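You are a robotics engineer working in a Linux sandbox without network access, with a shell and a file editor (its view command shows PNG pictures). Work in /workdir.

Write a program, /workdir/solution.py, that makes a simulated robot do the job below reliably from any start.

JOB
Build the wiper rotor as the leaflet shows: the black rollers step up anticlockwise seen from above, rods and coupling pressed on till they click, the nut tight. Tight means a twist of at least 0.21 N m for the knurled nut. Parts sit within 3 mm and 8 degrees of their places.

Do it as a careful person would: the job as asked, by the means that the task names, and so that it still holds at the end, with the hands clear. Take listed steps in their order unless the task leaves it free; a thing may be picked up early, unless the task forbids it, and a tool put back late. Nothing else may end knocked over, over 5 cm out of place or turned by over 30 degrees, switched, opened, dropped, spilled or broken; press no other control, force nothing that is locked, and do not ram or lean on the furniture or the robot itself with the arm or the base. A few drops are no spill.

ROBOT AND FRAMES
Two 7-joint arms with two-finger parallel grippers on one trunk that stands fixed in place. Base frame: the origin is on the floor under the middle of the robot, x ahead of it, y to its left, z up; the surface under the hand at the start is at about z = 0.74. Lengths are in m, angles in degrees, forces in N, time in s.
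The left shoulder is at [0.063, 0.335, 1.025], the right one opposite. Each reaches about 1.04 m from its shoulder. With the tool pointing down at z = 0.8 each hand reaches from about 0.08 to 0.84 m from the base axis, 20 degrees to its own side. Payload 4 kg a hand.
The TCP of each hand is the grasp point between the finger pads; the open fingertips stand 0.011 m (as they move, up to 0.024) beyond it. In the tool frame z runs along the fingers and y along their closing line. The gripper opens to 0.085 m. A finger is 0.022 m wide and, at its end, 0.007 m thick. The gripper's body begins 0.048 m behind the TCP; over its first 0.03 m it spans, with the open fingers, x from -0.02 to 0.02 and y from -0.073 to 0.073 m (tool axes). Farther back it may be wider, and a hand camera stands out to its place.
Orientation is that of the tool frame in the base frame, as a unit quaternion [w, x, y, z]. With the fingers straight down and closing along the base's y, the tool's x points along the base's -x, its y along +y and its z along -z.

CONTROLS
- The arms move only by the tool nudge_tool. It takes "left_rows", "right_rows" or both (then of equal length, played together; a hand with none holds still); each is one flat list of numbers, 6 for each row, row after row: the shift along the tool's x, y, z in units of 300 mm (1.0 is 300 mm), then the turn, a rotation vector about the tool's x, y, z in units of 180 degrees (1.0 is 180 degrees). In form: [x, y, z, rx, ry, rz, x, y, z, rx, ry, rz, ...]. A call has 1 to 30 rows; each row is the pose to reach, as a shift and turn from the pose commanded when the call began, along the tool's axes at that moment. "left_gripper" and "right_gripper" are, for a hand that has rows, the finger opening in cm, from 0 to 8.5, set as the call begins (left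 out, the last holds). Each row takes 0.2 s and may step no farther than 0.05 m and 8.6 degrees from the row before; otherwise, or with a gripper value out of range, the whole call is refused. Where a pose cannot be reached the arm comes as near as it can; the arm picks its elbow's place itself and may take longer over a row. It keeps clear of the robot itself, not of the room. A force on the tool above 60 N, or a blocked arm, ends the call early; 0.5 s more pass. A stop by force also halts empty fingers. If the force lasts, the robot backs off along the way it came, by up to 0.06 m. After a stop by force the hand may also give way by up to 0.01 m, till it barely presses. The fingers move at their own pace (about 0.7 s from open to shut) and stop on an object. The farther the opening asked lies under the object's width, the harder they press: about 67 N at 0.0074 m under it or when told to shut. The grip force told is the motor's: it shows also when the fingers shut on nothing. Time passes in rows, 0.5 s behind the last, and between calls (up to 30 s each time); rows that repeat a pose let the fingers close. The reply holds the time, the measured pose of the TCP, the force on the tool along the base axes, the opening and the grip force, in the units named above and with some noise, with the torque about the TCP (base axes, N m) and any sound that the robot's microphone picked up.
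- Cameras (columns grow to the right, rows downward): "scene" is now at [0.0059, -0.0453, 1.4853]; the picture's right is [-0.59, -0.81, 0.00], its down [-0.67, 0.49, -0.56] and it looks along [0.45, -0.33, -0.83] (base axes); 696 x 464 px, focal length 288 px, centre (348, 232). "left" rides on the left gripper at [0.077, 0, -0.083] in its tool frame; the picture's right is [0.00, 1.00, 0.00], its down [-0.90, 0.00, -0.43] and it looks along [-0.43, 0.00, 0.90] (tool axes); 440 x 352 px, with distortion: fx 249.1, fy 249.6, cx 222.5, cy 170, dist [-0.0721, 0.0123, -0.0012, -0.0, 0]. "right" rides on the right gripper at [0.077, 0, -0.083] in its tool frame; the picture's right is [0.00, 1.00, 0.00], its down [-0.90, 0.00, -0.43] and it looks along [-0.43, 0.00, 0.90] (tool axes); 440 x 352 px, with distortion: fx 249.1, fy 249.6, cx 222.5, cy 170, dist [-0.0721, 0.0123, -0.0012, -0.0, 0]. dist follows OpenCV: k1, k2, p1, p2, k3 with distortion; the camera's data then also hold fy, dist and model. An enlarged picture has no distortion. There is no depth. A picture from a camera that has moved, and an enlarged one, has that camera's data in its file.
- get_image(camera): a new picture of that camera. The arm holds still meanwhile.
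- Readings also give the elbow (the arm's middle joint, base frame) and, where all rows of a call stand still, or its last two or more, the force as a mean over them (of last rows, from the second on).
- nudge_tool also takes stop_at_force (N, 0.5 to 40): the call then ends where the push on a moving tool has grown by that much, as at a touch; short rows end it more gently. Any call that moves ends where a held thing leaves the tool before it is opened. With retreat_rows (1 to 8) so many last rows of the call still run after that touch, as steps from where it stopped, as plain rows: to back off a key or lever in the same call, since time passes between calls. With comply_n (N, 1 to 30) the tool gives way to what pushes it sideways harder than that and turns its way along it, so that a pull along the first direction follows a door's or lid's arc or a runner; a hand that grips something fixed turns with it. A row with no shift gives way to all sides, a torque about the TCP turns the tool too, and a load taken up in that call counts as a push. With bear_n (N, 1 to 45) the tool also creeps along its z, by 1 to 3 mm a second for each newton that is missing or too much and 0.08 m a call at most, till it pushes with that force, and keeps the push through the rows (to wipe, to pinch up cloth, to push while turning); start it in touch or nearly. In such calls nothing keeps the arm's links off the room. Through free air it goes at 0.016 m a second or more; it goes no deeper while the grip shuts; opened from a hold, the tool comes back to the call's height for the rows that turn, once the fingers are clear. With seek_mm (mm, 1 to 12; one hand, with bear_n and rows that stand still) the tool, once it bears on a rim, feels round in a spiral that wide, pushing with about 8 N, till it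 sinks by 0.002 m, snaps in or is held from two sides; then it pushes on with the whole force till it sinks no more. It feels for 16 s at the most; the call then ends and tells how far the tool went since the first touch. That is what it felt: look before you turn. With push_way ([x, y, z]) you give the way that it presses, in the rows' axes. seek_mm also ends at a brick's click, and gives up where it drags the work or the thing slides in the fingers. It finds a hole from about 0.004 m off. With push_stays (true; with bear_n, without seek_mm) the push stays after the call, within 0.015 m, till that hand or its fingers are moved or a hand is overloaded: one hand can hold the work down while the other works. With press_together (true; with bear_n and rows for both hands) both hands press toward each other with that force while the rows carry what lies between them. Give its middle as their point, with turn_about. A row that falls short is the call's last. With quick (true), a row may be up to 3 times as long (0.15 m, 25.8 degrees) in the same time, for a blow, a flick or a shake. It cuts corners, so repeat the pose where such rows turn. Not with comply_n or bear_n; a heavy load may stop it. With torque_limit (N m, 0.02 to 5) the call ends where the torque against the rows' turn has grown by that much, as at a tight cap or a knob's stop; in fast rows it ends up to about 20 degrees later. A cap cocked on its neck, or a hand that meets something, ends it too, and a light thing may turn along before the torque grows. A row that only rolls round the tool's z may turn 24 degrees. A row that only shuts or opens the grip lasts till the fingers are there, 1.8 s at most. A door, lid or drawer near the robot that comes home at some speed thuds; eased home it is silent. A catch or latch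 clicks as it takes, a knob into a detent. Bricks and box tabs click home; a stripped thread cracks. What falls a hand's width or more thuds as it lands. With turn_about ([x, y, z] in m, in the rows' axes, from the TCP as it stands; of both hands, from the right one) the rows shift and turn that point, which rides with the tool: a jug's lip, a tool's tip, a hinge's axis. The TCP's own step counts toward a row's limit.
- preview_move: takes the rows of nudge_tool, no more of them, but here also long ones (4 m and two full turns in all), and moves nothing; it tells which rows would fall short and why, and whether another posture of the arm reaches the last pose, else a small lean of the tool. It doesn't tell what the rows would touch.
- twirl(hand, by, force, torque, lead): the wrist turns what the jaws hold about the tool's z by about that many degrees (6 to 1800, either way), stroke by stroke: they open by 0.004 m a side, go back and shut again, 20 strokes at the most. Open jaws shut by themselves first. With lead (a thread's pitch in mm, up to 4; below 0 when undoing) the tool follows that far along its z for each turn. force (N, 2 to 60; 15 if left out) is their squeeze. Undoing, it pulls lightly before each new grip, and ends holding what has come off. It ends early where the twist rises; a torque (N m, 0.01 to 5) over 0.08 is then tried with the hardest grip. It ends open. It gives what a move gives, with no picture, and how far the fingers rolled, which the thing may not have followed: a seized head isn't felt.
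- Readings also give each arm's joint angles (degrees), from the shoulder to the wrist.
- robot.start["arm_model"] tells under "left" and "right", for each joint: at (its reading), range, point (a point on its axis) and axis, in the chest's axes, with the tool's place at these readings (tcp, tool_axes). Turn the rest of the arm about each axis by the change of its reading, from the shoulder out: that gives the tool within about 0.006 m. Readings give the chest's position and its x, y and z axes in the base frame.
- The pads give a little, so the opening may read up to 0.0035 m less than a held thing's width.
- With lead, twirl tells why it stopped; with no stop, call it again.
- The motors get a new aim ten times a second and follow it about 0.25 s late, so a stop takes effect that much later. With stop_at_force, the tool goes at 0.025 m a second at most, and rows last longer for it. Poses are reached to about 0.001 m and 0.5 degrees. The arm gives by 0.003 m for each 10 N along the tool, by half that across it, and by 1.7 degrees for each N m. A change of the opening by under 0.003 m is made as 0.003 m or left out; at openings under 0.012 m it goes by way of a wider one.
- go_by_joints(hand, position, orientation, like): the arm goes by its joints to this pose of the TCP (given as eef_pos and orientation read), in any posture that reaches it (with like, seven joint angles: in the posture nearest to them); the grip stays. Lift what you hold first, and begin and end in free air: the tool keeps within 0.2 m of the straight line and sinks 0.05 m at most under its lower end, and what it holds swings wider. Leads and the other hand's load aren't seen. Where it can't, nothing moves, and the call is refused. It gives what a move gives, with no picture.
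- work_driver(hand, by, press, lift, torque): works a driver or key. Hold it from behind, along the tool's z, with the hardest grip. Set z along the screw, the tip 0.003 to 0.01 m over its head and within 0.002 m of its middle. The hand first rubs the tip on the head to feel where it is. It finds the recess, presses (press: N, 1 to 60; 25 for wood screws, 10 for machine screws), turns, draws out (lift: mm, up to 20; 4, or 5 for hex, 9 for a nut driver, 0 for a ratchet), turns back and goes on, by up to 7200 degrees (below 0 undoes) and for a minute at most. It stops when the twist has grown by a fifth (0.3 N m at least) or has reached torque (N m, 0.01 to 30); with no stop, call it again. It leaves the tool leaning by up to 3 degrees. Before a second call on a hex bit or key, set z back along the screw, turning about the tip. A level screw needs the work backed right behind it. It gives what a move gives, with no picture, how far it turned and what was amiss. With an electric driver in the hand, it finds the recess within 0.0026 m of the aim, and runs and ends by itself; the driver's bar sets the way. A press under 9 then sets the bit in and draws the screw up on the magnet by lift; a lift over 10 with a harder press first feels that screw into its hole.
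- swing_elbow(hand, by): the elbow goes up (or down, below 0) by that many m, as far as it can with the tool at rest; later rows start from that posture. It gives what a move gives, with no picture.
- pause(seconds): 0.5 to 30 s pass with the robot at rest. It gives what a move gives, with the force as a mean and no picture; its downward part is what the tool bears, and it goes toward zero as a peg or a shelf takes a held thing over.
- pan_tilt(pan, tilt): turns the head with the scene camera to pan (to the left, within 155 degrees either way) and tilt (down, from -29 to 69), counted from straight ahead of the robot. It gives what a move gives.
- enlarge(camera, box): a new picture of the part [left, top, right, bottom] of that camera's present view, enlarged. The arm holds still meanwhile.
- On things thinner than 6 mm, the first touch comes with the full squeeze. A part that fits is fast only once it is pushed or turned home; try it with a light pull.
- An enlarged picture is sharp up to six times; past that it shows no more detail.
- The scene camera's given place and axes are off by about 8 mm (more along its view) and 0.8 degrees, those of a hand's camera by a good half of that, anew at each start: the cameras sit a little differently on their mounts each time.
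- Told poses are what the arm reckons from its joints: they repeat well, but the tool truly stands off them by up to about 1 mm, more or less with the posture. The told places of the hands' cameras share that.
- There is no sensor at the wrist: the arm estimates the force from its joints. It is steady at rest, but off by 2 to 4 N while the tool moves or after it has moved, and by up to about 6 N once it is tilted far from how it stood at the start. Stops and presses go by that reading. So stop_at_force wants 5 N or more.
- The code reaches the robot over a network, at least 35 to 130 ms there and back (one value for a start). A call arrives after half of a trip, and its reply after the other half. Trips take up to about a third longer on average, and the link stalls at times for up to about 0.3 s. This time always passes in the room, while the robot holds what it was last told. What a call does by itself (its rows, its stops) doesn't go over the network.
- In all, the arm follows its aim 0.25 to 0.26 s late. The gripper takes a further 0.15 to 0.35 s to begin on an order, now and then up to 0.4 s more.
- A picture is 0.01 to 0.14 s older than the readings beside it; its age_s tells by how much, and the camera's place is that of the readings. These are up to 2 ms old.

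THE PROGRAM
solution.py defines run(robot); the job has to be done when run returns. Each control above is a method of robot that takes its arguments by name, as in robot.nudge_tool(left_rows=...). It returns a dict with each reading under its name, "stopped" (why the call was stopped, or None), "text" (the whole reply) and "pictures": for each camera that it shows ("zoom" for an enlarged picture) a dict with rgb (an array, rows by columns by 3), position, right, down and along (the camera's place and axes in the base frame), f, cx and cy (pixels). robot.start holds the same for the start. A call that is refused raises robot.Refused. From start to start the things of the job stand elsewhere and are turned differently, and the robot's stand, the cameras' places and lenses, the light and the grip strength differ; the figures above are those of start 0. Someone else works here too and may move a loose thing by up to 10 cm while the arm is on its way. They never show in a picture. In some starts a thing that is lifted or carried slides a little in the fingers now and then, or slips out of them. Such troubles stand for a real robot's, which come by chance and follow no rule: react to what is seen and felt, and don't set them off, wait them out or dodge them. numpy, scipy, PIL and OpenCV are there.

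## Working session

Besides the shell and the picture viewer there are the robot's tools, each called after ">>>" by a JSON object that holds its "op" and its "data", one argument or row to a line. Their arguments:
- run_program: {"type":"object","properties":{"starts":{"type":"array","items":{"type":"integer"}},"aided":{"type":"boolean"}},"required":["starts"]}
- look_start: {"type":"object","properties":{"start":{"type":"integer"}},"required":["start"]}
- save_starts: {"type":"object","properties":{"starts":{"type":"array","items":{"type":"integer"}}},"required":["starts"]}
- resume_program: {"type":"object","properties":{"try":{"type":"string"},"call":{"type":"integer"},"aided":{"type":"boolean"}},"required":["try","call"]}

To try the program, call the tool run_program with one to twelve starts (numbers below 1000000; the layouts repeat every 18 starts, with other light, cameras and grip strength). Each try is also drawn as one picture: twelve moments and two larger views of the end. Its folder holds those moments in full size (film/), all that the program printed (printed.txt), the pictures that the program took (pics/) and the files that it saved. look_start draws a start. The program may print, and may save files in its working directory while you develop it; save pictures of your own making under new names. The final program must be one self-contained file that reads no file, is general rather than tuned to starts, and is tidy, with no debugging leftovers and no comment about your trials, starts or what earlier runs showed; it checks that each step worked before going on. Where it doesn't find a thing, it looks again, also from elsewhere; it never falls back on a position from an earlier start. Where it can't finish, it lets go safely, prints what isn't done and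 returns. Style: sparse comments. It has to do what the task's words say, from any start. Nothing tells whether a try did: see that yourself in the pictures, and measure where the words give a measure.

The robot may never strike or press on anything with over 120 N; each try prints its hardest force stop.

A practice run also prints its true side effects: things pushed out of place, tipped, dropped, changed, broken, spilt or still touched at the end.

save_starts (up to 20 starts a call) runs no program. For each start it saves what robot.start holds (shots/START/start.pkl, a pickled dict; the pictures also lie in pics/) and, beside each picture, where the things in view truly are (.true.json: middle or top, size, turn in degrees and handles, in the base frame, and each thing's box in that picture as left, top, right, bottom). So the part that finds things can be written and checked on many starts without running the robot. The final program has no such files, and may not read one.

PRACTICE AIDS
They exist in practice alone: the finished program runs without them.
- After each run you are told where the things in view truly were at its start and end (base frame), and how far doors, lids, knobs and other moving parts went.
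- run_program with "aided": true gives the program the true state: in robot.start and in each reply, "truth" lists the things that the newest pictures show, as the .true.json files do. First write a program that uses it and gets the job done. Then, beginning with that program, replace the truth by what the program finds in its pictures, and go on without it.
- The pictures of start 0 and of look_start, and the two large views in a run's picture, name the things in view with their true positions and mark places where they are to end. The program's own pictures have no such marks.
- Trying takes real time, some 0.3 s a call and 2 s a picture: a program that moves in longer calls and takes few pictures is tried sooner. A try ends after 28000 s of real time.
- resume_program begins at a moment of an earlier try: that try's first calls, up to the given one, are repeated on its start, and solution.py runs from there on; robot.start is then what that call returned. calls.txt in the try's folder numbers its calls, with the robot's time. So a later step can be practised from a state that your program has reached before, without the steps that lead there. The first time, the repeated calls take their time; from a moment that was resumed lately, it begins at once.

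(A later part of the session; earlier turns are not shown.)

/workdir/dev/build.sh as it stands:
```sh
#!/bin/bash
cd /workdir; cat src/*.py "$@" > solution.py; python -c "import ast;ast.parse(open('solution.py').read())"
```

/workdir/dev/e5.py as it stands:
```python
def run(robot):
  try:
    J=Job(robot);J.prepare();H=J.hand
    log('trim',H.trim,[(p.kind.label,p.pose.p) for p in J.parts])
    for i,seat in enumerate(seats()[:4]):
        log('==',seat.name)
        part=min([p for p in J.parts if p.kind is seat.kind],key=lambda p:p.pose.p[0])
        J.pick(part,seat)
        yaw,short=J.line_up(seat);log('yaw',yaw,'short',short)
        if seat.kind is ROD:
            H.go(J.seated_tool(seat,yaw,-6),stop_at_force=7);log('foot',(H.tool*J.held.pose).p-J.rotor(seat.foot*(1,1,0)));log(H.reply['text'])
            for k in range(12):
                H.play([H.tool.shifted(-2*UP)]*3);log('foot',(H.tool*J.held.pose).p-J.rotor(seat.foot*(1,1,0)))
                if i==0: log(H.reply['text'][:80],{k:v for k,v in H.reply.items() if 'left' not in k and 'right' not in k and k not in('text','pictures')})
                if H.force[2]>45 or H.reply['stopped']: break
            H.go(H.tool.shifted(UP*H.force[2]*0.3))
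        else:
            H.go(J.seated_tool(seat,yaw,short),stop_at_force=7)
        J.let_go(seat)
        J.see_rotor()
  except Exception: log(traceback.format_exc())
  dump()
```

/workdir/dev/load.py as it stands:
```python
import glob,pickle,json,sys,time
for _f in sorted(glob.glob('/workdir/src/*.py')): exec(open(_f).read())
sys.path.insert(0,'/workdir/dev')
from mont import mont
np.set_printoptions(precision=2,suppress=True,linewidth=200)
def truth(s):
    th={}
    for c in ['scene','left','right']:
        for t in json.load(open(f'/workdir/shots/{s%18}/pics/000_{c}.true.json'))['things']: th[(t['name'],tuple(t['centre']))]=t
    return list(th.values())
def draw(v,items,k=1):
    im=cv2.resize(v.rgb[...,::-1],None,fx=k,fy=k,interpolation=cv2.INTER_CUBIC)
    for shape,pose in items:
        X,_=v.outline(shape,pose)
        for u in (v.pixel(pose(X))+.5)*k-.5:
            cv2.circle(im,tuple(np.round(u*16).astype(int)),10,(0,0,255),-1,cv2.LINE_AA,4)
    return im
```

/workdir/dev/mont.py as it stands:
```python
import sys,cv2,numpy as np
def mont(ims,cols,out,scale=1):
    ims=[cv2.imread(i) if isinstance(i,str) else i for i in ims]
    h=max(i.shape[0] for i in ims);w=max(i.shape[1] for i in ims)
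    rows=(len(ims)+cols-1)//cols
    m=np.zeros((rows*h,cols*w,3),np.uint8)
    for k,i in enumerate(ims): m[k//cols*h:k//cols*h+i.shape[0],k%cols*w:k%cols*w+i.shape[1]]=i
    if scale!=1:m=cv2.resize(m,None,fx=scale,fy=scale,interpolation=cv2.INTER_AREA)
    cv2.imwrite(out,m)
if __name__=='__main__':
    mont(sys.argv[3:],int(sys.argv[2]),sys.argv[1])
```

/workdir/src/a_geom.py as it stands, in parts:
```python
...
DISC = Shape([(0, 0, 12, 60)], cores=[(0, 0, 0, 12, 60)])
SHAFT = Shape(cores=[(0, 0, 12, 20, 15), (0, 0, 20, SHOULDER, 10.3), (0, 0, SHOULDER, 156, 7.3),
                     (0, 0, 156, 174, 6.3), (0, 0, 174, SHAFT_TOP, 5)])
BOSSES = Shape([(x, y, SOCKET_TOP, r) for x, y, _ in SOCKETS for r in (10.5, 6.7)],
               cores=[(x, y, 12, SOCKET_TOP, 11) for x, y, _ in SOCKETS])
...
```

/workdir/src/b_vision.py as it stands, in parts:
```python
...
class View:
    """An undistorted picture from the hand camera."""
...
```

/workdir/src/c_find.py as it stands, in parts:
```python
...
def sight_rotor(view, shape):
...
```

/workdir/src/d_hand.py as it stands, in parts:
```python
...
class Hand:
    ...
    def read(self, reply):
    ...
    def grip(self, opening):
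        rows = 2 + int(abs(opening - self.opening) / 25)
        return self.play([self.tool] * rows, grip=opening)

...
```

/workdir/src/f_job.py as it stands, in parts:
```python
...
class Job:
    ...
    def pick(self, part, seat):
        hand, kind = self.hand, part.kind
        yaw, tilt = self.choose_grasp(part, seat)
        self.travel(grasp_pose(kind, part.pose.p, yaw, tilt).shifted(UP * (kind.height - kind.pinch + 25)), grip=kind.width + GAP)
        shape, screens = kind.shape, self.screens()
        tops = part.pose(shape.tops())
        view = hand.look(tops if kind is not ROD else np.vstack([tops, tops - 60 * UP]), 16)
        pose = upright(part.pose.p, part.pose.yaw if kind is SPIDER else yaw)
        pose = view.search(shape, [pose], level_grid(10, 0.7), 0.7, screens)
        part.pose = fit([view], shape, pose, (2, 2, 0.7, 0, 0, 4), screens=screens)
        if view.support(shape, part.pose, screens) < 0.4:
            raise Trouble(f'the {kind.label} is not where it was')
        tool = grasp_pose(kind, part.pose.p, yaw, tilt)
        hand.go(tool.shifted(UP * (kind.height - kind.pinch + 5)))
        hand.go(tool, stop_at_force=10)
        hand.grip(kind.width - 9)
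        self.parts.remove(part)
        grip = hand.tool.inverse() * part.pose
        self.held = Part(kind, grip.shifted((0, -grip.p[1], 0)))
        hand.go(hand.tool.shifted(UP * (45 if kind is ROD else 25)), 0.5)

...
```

```bash
cd /workdir; sed -i 's/hand.grip(kind.width - 9)/hand.grip(0)/' src/f_job.py; sed -i 's/rows = 2 + int(abs(opening - self.opening) \/ 25)/rows = 2/' src/d_hand.py; dev/build.sh dev/debug.py dev/e5.py
```

```text
(no output)
```

>>> {"op": "run_program", "data": {
  "starts": [22,2,5]
}}

```text
start 22: the program ran to its end; ended at 175 s after 116 calls; force stops 0; side effects: none; picture: runs/008_start22/film.png
truly, at the start (base frame, m): rotor shaft middle [0.557, -0.215, 0.836], turned 82.0 degrees; thrust ring middle [0.71, -0.047, 0.744], turned -133.0 degrees; short roller middle [0.652, -0.089, 0.75], turned 135.0 degrees; long roller middle [0.432, 0.013, 0.758], turned -45.0 degrees; long roller middle [0.557, 0.045, 0.758], turned -7.0 degrees; thrust ring middle [0.424, -0.087, 0.744], turned -139.0 degrees; long roller middle [0.721, 0.006, 0.758], turned 150.0 degrees; short roller middle [0.579, -0.016, 0.75], turned 19.0 degrees; long roller middle [0.519, -0.008, 0.758], turned 6.0 degrees; thrust ring middle [0.657, 0.045, 0.744], turned 89.0 degrees; long roller middle [0.638, -0.023, 0.758], turned -134.0 degrees; long roller middle [0.341, 0.002, 0.758], turned 12.0 degrees; short roller middle [0.608, 0.069, 0.75], turned 7.0 degrees; top spider middle [0.38, -0.266, 0.75], turned 178.0 degrees; distributor dish middle [0.407, -0.371, 0.747], turned -64.0 degrees; guide rod middle [0.725, -0.235, 0.807], turned -90.0 degrees
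truly, at the end (base frame, m): rotor shaft middle [0.587, -0.229, 0.836], turned 85.0 degrees; thrust ring middle [0.71, -0.047, 0.744], turned -133.0 degrees; short roller middle [0.652, -0.089, 0.75], turned 135.0 degrees; long roller middle [0.432, 0.013, 0.758], turned -45.0 degrees; long roller middle [0.557, 0.045, 0.758], turned -7.0 degrees; thrust ring middle [0.545, -0.188, 0.756], turned 154.0 degrees; long roller middle [0.721, 0.006, 0.758], turned 150.0 degrees; short roller middle [0.579, -0.016, 0.75], turned 19.0 degrees; long roller middle [0.519, -0.008, 0.758], turned 6.0 degrees; thrust ring middle [0.657, 0.045, 0.744], turned 89.0 degrees; long roller middle [0.638, -0.023, 0.758], turned -134.0 degrees; long roller middle [0.341, 0.002, 0.758], turned 12.0 degrees; short roller middle [0.608, 0.069, 0.75], turned 7.0 degrees; top spider middle [0.38, -0.266, 0.75], turned 178.0 degrees; distributor dish middle [0.407, -0.371, 0.747], turned -64.0 degrees; guide rod middle [0.49, -0.129, 0.745], turned 50.0 degrees

start 2: the program ran to its end; ended at 184 s after 116 calls; force stops 0; side effects: none; picture: runs/008_start2/film.png
truly, at the start (base frame, m): rotor shaft middle [0.565, -0.095, 0.836], turned 12.0 degrees; thrust ring middle [0.391, -0.033, 0.744], turned 34.0 degrees; short roller middle [0.495, 0.098, 0.75], turned -29.0 degrees; long roller middle [0.547, 0.068, 0.758], turned 123.0 degrees; long roller middle [0.299, -0.385, 0.758], turned -51.0 degrees; thrust ring middle [0.641, 0.018, 0.744], turned 24.0 degrees; long roller middle [0.277, 0.014, 0.758], turned -105.0 degrees; short roller middle [0.375, 0.084, 0.75], turned -72.0 degrees; long roller middle [0.279, -0.054, 0.758], turned -1.0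 degrees; thrust ring middle [0.311, 0.077, 0.744], turned -13.0 degrees; long roller middle [0.348, 0.159, 0.758], turned 2.0 degrees; long roller middle [0.296, -0.208, 0.758], turned 21.0 degrees; short roller middle [0.378, -0.372, 0.75], turned 13.0 degrees; top spider middle [0.401, -0.13, 0.75], turned 118.0 degrees; distributor dish middle [0.558, -0.223, 0.747], turned 10.0 degrees; guide rod middle [0.675, -0.185, 0.807], turned -90.0 degrees
truly, at the end (base frame, m): rotor shaft middle [0.566, -0.095, 0.836], turned 13.0 degrees; thrust ring middle [0.391, -0.033, 0.744], turned 34.0 degrees; short roller middle [0.495, 0.098, 0.75], turned -29.0 degrees; long roller middle [0.547, 0.068, 0.758], turned 123.0 degrees; long roller middle [0.299, -0.385, 0.758], turned -51.0 degrees; thrust ring middle [0.641, 0.018, 0.744], turned 24.0 degrees; long roller middle [0.277, 0.014, 0.758], turned -105.0 degrees; short roller middle [0.375, 0.084, 0.75], turned -72.0 degrees; long roller middle [0.279, -0.054, 0.758], turned -1.0 degrees; thrust ring middle [0.598, -0.064, 0.765], turned -34.0 degrees; long roller middle [0.348, 0.159, 0.758], turned 2.0 degrees; long roller middle [0.296, -0.208, 0.758], turned 21.0 degrees; short roller middle [0.378, -0.372, 0.75], turned 13.0 degrees; top spider middle [0.401, -0.13, 0.75], turned 118.0 degrees; distributor dish middle [0.558, -0.223, 0.747], turned 10.0 degrees; guide rod middle [0.598, -0.065, 0.812], turned -57.0 degrees

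start 5: the program ran to its end; ended at 181 s after 118 calls; force stops 0; side effects: none; picture: runs/008_start5/film.png
truly, at the start (base frame, m): rotor shaft middle [0.48, -0.132, 0.836], turned -88.0 degrees; thrust ring middle [0.619, -0.134, 0.744], turned -175.0 degrees; short roller middle [0.456, 0.198, 0.75], turned 2.0 degrees; long roller middle [0.472, 0.114, 0.758], turned -100.0 degrees; long roller middle [0.437, 0.006, 0.758], turned -98.0 degrees; thrust ring middle [0.303, -0.116, 0.744], turned -100.0 degrees; long roller middle [0.325, -0.008, 0.758], turned -154.0 degrees; short roller middle [0.275, 0.04, 0.75], turned -90.0 degrees; long roller middle [0.319, 0.155, 0.758], turned -161.0 degrees; thrust ring middle [0.33, 0.05, 0.744], turned -168.0 degrees; long roller middle [0.355, -0.1, 0.758], turned -139.0 degrees; long roller middle [0.204, 0.08, 0.758], turned -32.0 degrees; short roller middle [0.592, -0.062, 0.75], turned -128.0 degrees; top spider middle [0.436, -0.39, 0.75], turned 111.0 degrees; distributor dish middle [0.496, -0.271, 0.747], turned 37.0 degrees; guide rod middle [0.625, -0.185, 0.807], turned -90.0 degrees
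truly, at the end (base frame, m): rotor shaft middle [0.48, -0.132, 0.836], turned -88.0 degrees; thrust ring middle [0.619, -0.134, 0.744], turned -175.0 degrees; short roller middle [0.456, 0.198, 0.75], turned 2.0 degrees; long roller middle [0.472, 0.114, 0.758], turned -100.0 degrees; long roller middle [0.437, 0.006, 0.758], turned -98.0 degrees; thrust ring middle [0.501, -0.093, 0.765], turned -62.0 degrees; long roller middle [0.325, -0.008, 0.758], turned -154.0 degrees; short roller middle [0.275, 0.04, 0.75], turned -90.0 degrees; long roller middle [0.319, 0.155, 0.758], turned -161.0 degrees; thrust ring middle [0.33, 0.05, 0.744], turned -168.0 degrees; long roller middle [0.355, -0.1, 0.758], turned -139.0 degrees; long roller middle [0.204, 0.08, 0.758], turned -32.0 degrees; short roller middle [0.592, -0.062, 0.75], turned -128.0 degrees; top spider middle [0.436, -0.39, 0.75], turned 111.0 degrees; distributor dish middle [0.496, -0.271, 0.747], turned 37.0 degrees; guide rod middle [0.501, -0.093, 0.812], turned -38.0 degrees
```

```bash
cd /workdir; for d in runs/008_*; do echo $d; grep -n -E "==|left the|Trouble|heard" $d/log.txt | cut -c1-200; done
```

```text
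runs/008_start2
14:== guide rod A
26:play<go<run t=62.0 [598.3 -65.8 871.7] F [-0.7  0.7 -1.3] w 9.7 g 50 stopped in row 3 (right hand): the force on the tool changed by as much as was asked; the commanded pose now lies on the row's l
49:heard: snap
115:== guide rod B
157:play<run<<module> t=105.7 [524.4 -81.1 871.4] F [-4.3 -1.5 11.6] w 9.7 g 49  heard: snap
179:== guide rod C
191:play<go<run t=140.5 [ 577.  -137.5  873.1] F [-0.1 -0.6  1.2] w 10.1 g 50 stopped in row 3 (right hand): the force on the tool changed by as much as was asked; the commanded pose now lies on the r
214:heard: snap
244:== thrust ring on rod A
runs/008_start22
14:== guide rod A
113:== guide rod B
176:== guide rod C
240:== thrust ring on rod A
runs/008_start5
14:== guide rod A
26:play<go<run t=61.6 [500.  -95.1 870.9] F [-0.4 -0.1 -1.5] w 9.5 g 50 stopped in row 3 (right hand): the force on the tool changed by as much as was asked; the commanded pose now lies on the row's l
49:heard: snap
115:== guide rod B
156:play<run<<module> t=105.1 [ 436.5 -135.   871.6] F [-2.9 -1.5 10.6] w 9.5 g 50  heard: snap
180:== guide rod C
193:play<go<run t=140.5 [ 503.5 -170.9  870.9] F [-0.9 -0.2 -1.3] w 10.0 g 50 stopped in row 3 (right hand): the force on the tool changed by as much as was asked; the commanded pose now lies on the r
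216:heard: snap
246:== thrust ring on rod A
```

```bash
cd /workdir; sed -n '14,52p' runs/008_start5/log.txt | cut -c1-330; echo; sed -n '115,180p;246,270p' runs/008_start5/log.txt | grep -v '^foot' | cut -c1-150; echo; sed -n '14,27p' runs/008_start22/log.txt | cut -c1-200;  python dev/mont.py pics/a.png 4 runs/008_start5/o*.jpg
```

```text
== guide rod A
play<travel<pick t=49.0 [ 625.1 -183.8  924.1] F [-2.5  0.8 -0.7] w 24.5 g 0 
  [0] fit pick [ 623.9 -185.8  740.3] d [-0.7 -0.2  0.3] [ 0.  0. -0.] sup 0.94
play<go<pick t=50.3 [ 623.7 -186.2  903.6] F [-0.8  1.1 -0.3] w 24.5 g 0 
play<go<pick t=52.4 [ 623.6 -185.5  867. ] F [-0.2  0.2  0.5] w 24.5 g 0 
play<grip<pick t=54.0 [ 623.5 -185.6  867.1] F [-0.2 -0.2  0.5] w 9.5 g 50 
play<go<pick t=55.1 [ 623.9 -185.7  912.5] F [-2.3  0.  -1.2] w 9.5 g 50 
play<travel<line_up t=58.2 [500.8 -94.7 909.5] F [-0.4 -0.7  0. ] w 9.5 g 50 
  [1] fit see_rotor [ 479.5 -133.1  741. ] d [ 0.3 -0.5  0.6] [-0.  0.  0.] sup 0.81
  [2] fit see_held [499.6 -94.1 783.4] d [-0.2 -0.1  0.9] [-0.1 -0.   0. ] sup 0.88
play<go<line_up t=59.9 [499.8 -94.6 891.1] F [ 0.4 -1.  -0.4] w 9.5 g 50 
yaw 180 short 0.0
play<go<run t=61.6 [500.  -95.1 870.9] F [-0.4 -0.1 -1.5] w 9.5 g 50 stopped in row 3 (right hand): the force on the tool changed by as much as was asked; the commanded pose now lies on the row's line, as far along as the tool got heard: snap
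foot [ 0.2 -0.6  4. ]
clock: 61.6
left_eef_pos: [0.3999, 0.3999, 1.12]
left_orientation: [0.0, -0.259, 0.966, 0.002]
left_force: [-1.0, -0.5, -1.6]
left_ft_torque: [0.13, -0.32, 0.11]
left_opening: 0.0852
left_grasp_force: 0.0
left_joint angles: [-14.5, 4.6, -3.1, 88.1, 0.4, 87.3, 161.4]
left_elbow: [0.091, 0.3439, 1.4439]
right_eef_pos: [0.5006, -0.094, 0.8712]
right_orientation: [0.0, 0.857, 0.516, 0.001]
right_force: [-0.4, -0.1, -1.5]
right_ft_torque: [-0.01, 0.15, 0.19]
right_opening: 0.0095
right_grasp_force: 49.5
right_joint angles: [17.6, 37.1, -16.8, 90.0, 12.4, 54.6, 23.7]
right_elbow: [0.3021, -0.259, 1.361]
right joints allow a turn about the tool's z of: [260.0, -190.0]
chest position: [-0.0002, 0.0001, 1.0251]
chest axes: [[1.0, 0.0, 0.0], [0.0, 1.0, 0.0], [0.0, 0.0, 1.0]]
head pan, tilt: [-11.9, 60.5]
heard: snap
stopped in row 3 (right hand): the force on the tool changed by as much as was asked; the commanded pose now lies on the row's line, as far along as the tool got
play<run<<module> t=62.8 [500.  -95.1 870.9] F [-1.  -0.1  3. ] w 9.5 g 50 
foot [ 0.2 -0.6  4. ]

== guide rod B
play<travel<pick t=84.0 [ 625.9 -244.4  923.9] F [-0.2  2.  -0.4] w 23.6 g 0 
  [4] fit pick [ 624.  -246.   740.3] d [-0.3  0.   0.3] [ 0.  0. -0.] sup 0.95
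play<go<pick t=85.3 [ 623.8 -246.2  904.2] F [-0.9  0.7  0.9] w 23.6 g 0 
play<go<pick t=87.4 [ 624.1 -246.3  866.9] F [-0.4 -0.3  2. ] w 23.6 g 0 
play<grip<pick t=89.0 [ 624.  -246.3  867. ] F [-0.3 -0.3  1.2] w 9.5 g 50 
play<go<pick t=90.2 [ 624.5 -246.4  912.5] F [-0.6 -1.  -0.7] w 9.5 g 50 
play<travel<line_up t=96.9 [ 439.5 -136.6  945.6] F [-0.1  1.  -0.4] w 9.5 g 50 
play<travel<line_up t=98.2 [ 435.9 -134.2  909.3] F [-0.2  1.5 -0.8] w 9.5 g 50 
  [5] fit see_rotor [ 479.4 -133.1  741. ] d [-0.1  0.   0. ] [ 0.  -0.  -0.2] sup 0.77
  [6] fit see_held [ 435.1 -132.7  783.1] d [-0.5 -0.3  0.6] [ 0.2 -0.2  0. ] sup 0.94
play<go<line_up t=99.9 [ 435.9 -134.9  891.4] F [ 0.1 -0.6 -0.8] w 9.5 g 50 
yaw 270 short 0.0
play<go<run t=101.6 [ 436.5 -134.5  873. ] F [-0.6  0.4  0.5] w 9.5 g 50 stopped in row 3 (right hand): the force on the tool changed by as much as wa
clock: 101.6
left_eef_pos: [0.3999, 0.4, 1.1198]
left_orientation: [0.0, -0.259, 0.966, 0.002]
left_force: [-1.7, -1.1, -0.5]
left_ft_torque: [0.21, -0.35, 0.06]
left_opening: 0.0852
left_grasp_force: 0.0
left_joint angles: [-14.5, 4.6, -3.1, 88.1, 0.4, 87.3, 161.4]
left_elbow: [0.091, 0.3439, 1.4439]
right_eef_pos: [0.437, -0.1331, 0.8731]
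right_orientation: [0.001, 0.238, 0.971, 0.0]
right_force: [-0.6, 0.4, 0.5]
right_ft_torque: [-0.04, 0.26, 0.09]
right_opening: 0.0095
right_grasp_force: 50.4
right_joint angles: [3.3, 32.7, -35.4, 104.5, 24.1, 50.4, 102.4]
right_elbow: [0.2841, -0.3239, 1.381]
right joints allow a turn about the tool's z of: [360.0, -110.0]
chest position: [0.0002, -0.0001, 1.0247]
chest axes: [[1.0, 0.0, 0.0], [0.0, 1.0, 0.0], [0.0, 0.0, 1.0]]
head pan, tilt: [-11.9, 60.5]
stopped in row 3 (right hand): the force on the tool changed by as much as was asked; the commanded pose now lies on the row's line, as far along as t
play<run<<module> t=102.8 [ 437.  -134.6  872.9] F [-0.4  0.8  3.7] w 9.5 g 50 
play<run<<module> t=103.9 [ 437.4 -134.5  872.6] F [-1.8  0.3  8.3] w 9.5 g 50 
play<run<<module> t=105.1 [ 436.5 -135.   871.6] F [-2.9 -1.5 10.6] w 9.5 g 50  heard: snap
play<run<<module> t=106.3 [ 436.5 -134.9  871.6] F [-4.2 -2.3 14.9] w 9.5 g 49 
play<run<<module> t=107.5 [ 436.5 -134.9  871.6] F [-5.1 -3.  19.1] w 9.5 g 49 
play<run<<module> t=108.7 [ 436.5 -134.9  871.6] F [-5.9 -3.7 23.4] w 9.5 g 51 
play<run<<module> t=109.8 [ 436.5 -134.9  871.6] F [-6.9 -4.3 27.6] w 9.5 g 50 
play<run<<module> t=111.0 [ 436.5 -134.9  871.6] F [-7.9 -5.1 32.1] w 9.5 g 50 
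play<run<<module> t=112.2 [ 436.7 -135.1  870.9] F [-8.  -5.7 34.9] w 9.5 g 50 
play<run<<module> t=113.4 [ 436.8 -134.9  870. ] F [-8.6 -6.5 35. ] w 9.5 g 50 
play<run<<module> t=114.6 [ 437.2 -135.2  866.2] F [-6.6 -4.9 33.5] w 9.5 g 49 
play<run<<module> t=115.7 [ 437.1 -135.2  866.2] F [-6.2 -5.2 36.6] w 9.5 g 50 
play<go<run t=116.7 [ 437.1 -135.3  866.2] F [-1.4 -1.4 13. ] w 9.5 g 50 
play<grip<let_go t=118.5 [ 437.  -135.4  866.2] F [-0.3  1.  -0.8] w 19.6 g 0 
play<go<let_go t=119.7 [ 436.2 -135.2  904.5] F [-0.1  0.3 -0.2] w 19.6 g 0 
  [7] fit see_rotor [ 479.7 -132.9  740.9] d [-0.1  0.4 -0.1] [ 0.  -0.   0.1] sup 0.78
== guide rod C
== thrust ring on rod A
play<travel<pick t=165.3 [ 302.7 -117.   798.6] F [-0.8 -1.   0.5] w 36.4 g 0 
  [12] fit pick [ 302.5 -117.3  741.2] d [-1.   0.1  1.2] [-0. -0. -0.] sup 0.99
play<go<pick t=166.6 [ 303.2 -116.4  779.4] F [-1.3  0.5  2.1] w 36.4 g 0 
play<go<pick t=167.8 [ 303.7 -117.   767.6] F [ 0.2 -0.1  0.6] w 36.4 g 0 
play<grip<pick t=169.2 [ 303.9 -116.4  767.5] F [-0.1 -0.2 -0.2] w 21.6 g 50 
play<go<pick t=170.4 [ 303.6 -116.5  793.6] F [-0.4  0.  -0.5] w 21.6 g 50 
play<travel<line_up t=173.5 [500.9 -92.1 927.9] F [-0.2 -0.2 -0.1] w 21.6 g 51 
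  [13] fit see_rotor [ 480.4 -132.8  741.3] d [ 0.5 -0.  -0.3] [ 0.  -0.  -0.3] sup 0.81
  [14] fit see_held [499.9 -93.5 901.4] d [-0.3 -0.4  0.3] [-0.  -0.2 -0. ] sup 0.97
play<go<line_up t=175.1 [502.2 -93.2 909.4] F [ 0.5 -0.2  0.9] w 21.6 g 50 
yaw 180 short 57.164595430556915
play<go<run t=178.3 [501.7 -93.3 844.2] F [-0.3 -0.4  0.5] w 21.6 g 50 
play<grip<let_go t=179.7 [501.7 -93.3 844.3] F [-0.4 -0.3  0.8] w 32.5 g 0 
play<go<let_go t=181.1 [501.7 -92.9 912. ] F [-1.  -0.6 -0.8] w 32.5 g 0 
  [15] fit see_rotor [ 480.  -132.7  741.2] d [ 0.3 -0.3 -0.1] [ 0.  -0.   0.1] sup 0.79

== guide rod A
play<travel<pick t=49.3 [ 727.4 -233.4  924.3] F [-0.8  1.1  0.1] w 24.4 g 0 
  [0] fit pick [ 725.6 -237.9  740.2] d [ 0.  -0.1  0.2] [-0. -0. -0.] sup 0.83
play<go<pick t=50.5 [ 723.  -238.9  906.1] F [-0.1  1.6  2.9] w 24.4 g 0 
play<go<pick t=52.6 [ 723.  -238.1  866.7] F [1.  0.3 1.6] w 24.4 g 0 
play<grip<pick t=54.2 [ 723.1 -237.5  867.3] F [0.2 2.5 2. ] w 9.7 g 45 
play<go<pick t=55.3 [ 722.6 -237.7  911.6] F [ 1.2  0.3 -0.7] w 9.7 g 45 
play<travel<line_up t=60.2 [ 554.8 -178.3  915.3] F [ 0.6 -0.3  2.1] w 9.7 g 45 
  [1] fit see_rotor [ 570.  -224.2  746.4] d [-1.   0.4  0. ] [-0.  -0.  -0.2] sup 0.26
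  [2] fit see_held [ 552.8 -175.7  787.6] d [-0.2  0.1 -0.2] [-0.2 -0.2 -0. ] sup 0.29
play<go<line_up t=61.7 [ 553.9 -186.9  897.8] F [0.6 1.2 0.8] w 9.7 g 45 
yaw 170 short 0.0
play<go<run t=63.4 [ 554.7 -185.9  871.1] F [0.1 0.  1.8] w 9.7 g 44 
foot [ 0.8  0.5 -2.6]
```

View /workdir/pics/a.png

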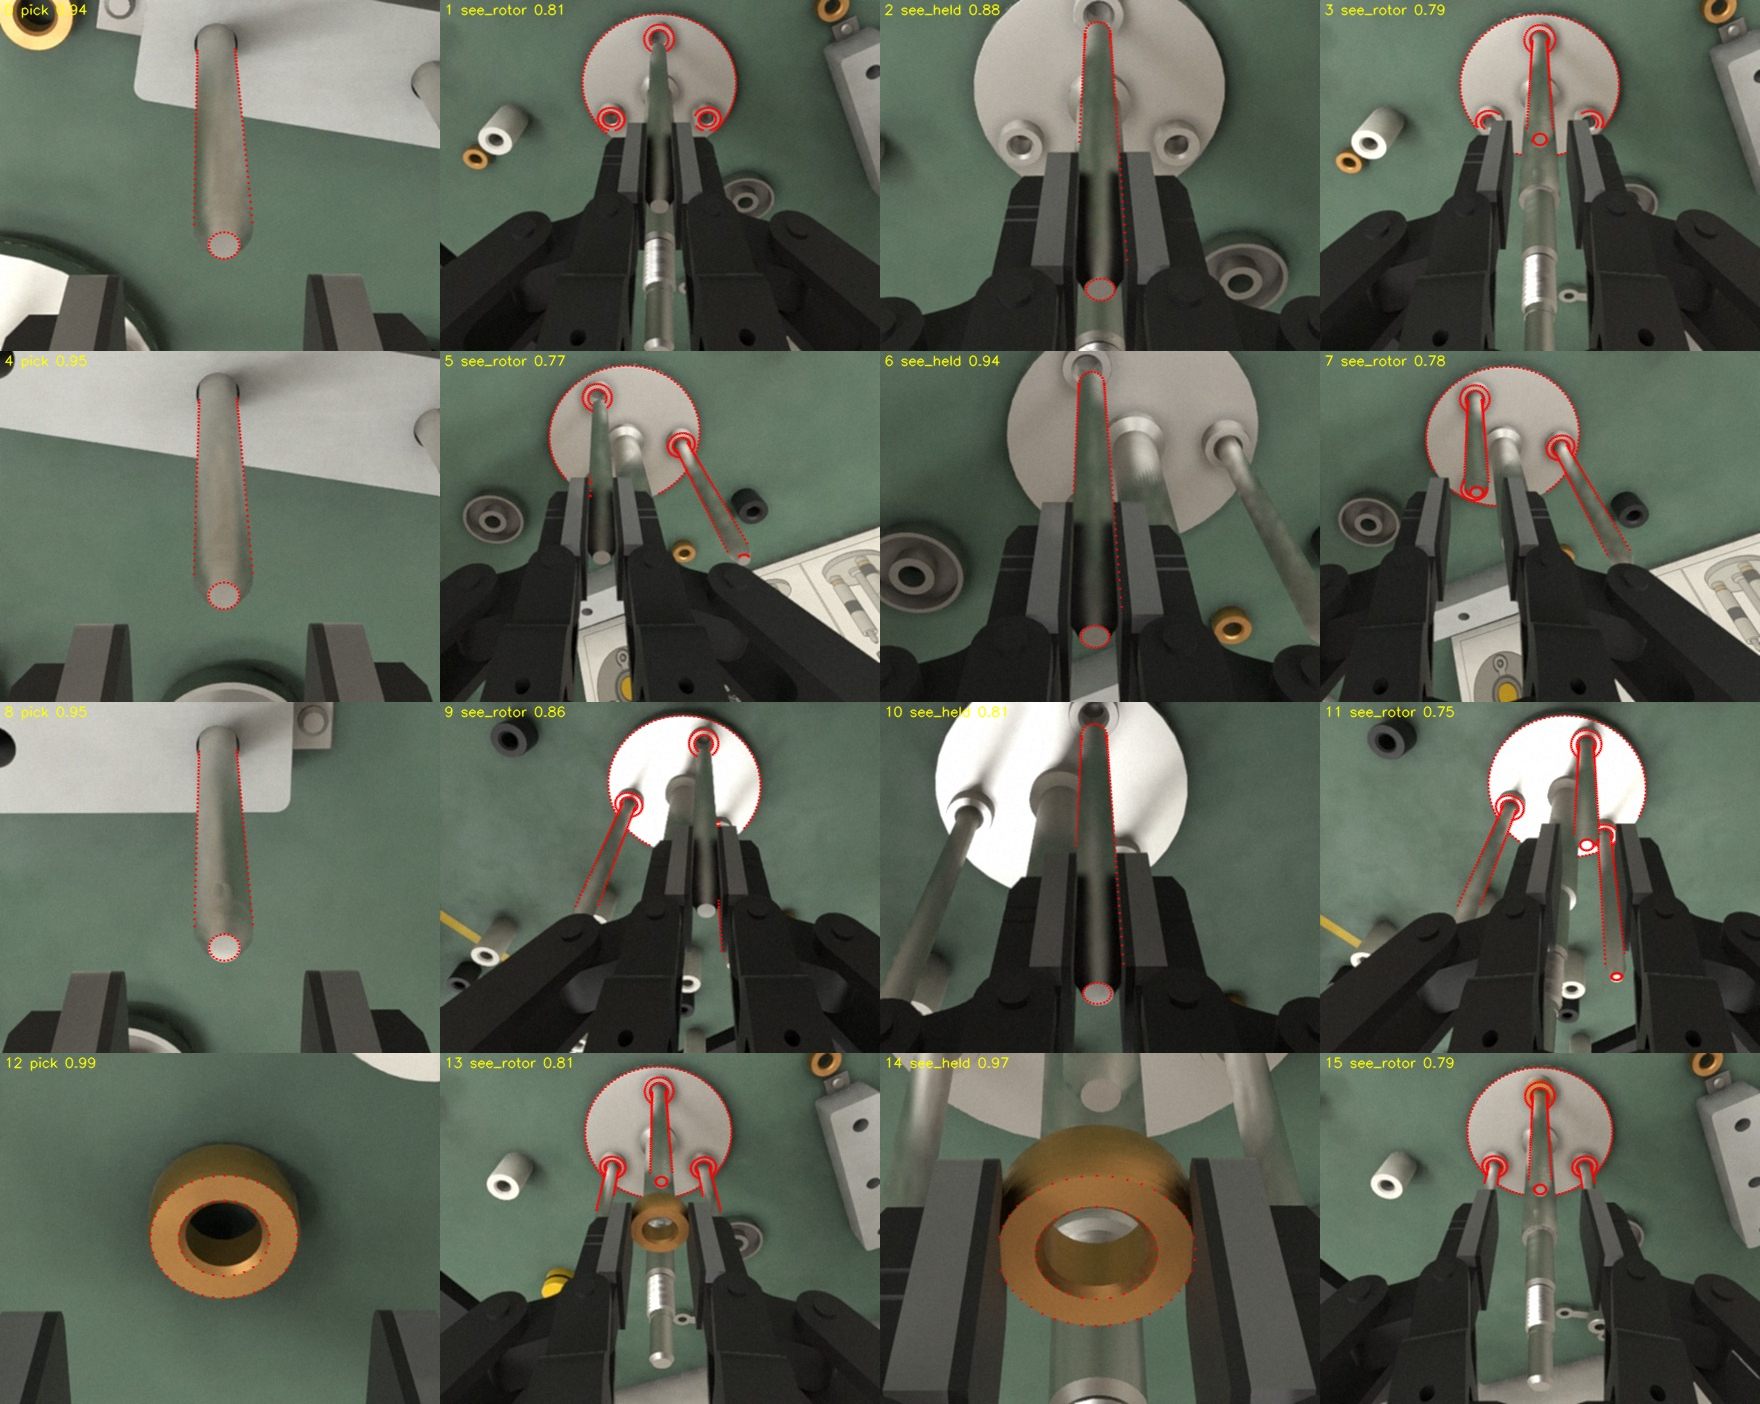

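```bash
cd /workdir; sed -n '1,13p' runs/008_start22/log.txt | cut -c1-130; python - <<'EOF'
exec(open('dev/load.py').read())
V=pickle.load(open('runs/008_start22/views.pkl','rb'))
ims=[]
for n,d,trim,w in V[6:11]:
    v=View(d,np.zeros(6));sc,p=sight_rotor(v,DISC+BOSSES+SHAFT);print(sc,p and (p.p,p.yaw));ims.append(v.rgb[...,::-1])
mont(ims+sorted(glob.glob('runs/008_start22/o*.jpg'))[:3],4,'pics/a.png')
EOF
```

```text
__init__<__init__<run t=0.0 [ 475.3 -264.  1052.3] F [0. 0. 0.] w 85.3 g 0 
__init__<__init__<run t=0.0 [ 455.3   60.3 1105.9] F [0. 0. 0.] w 85.3 g 0 
play<go<prepare t=2.9 [ 399.1  400.4 1119.9] F [ 0.   0.  -0.3] w 85.3 g 0 
jump<prepare<run t=11.4 [ 430.3 -170.5 1120.1] F [ 0.1 -0.5 -0.1] w 85.3 g 0 
play<travel<survey t=13.0 [ 319.3 -169.4 1119.9] F [0.7 0.  1.1] w 85.3 g 0 
play<travel<survey t=14.9 [ 470.6 -170.4 1119.9] F [-0.7  0.3  0. ] w 85.3 g 0 
play<travel<survey t=16.9 [ 619.8 -170.7 1119.2] F [-1.3 -0.5  0.8] w 85.3 g 0 
play<travel<calibrate t=24.2 [ 552.5 -201.4  956.8] F [0.4 0.  1.7] w 85.3 g 0 
play<travel<calibrate t=27.4 [ 620.5 -268.4  938.5] F [-0.6  1.2  0.7] w 85.3 g 0 
play<travel<calibrate t=30.9 [ 512.5 -225.2  952.5] F [0.4 0.  1. ] w 85.3 g 0 
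play<travel<calibrate t=34.3 [ 591.7 -142.   938.5] F [-0.2  0.1  1.2] w 85.3 g 0 
play<travel<calibrate t=37.5 [ 558.3 -229.5  956.3] F [1.3 1.9 1. ] w 85.3 g 0 
trim [ 0.1 -2.5 -4.7  0.3 -0.2 -0.2] [('guide rod', array([ 729.1, -233.8,  740. ])), ('guide rod', array([ 729.6, -293.8,  740. ]
0.0 None
0.0 None
0.0 None
0.0 None
0.927536231884058 (array([ 615.82, -234.36,  740.  ]), 113.82728579224634)
```

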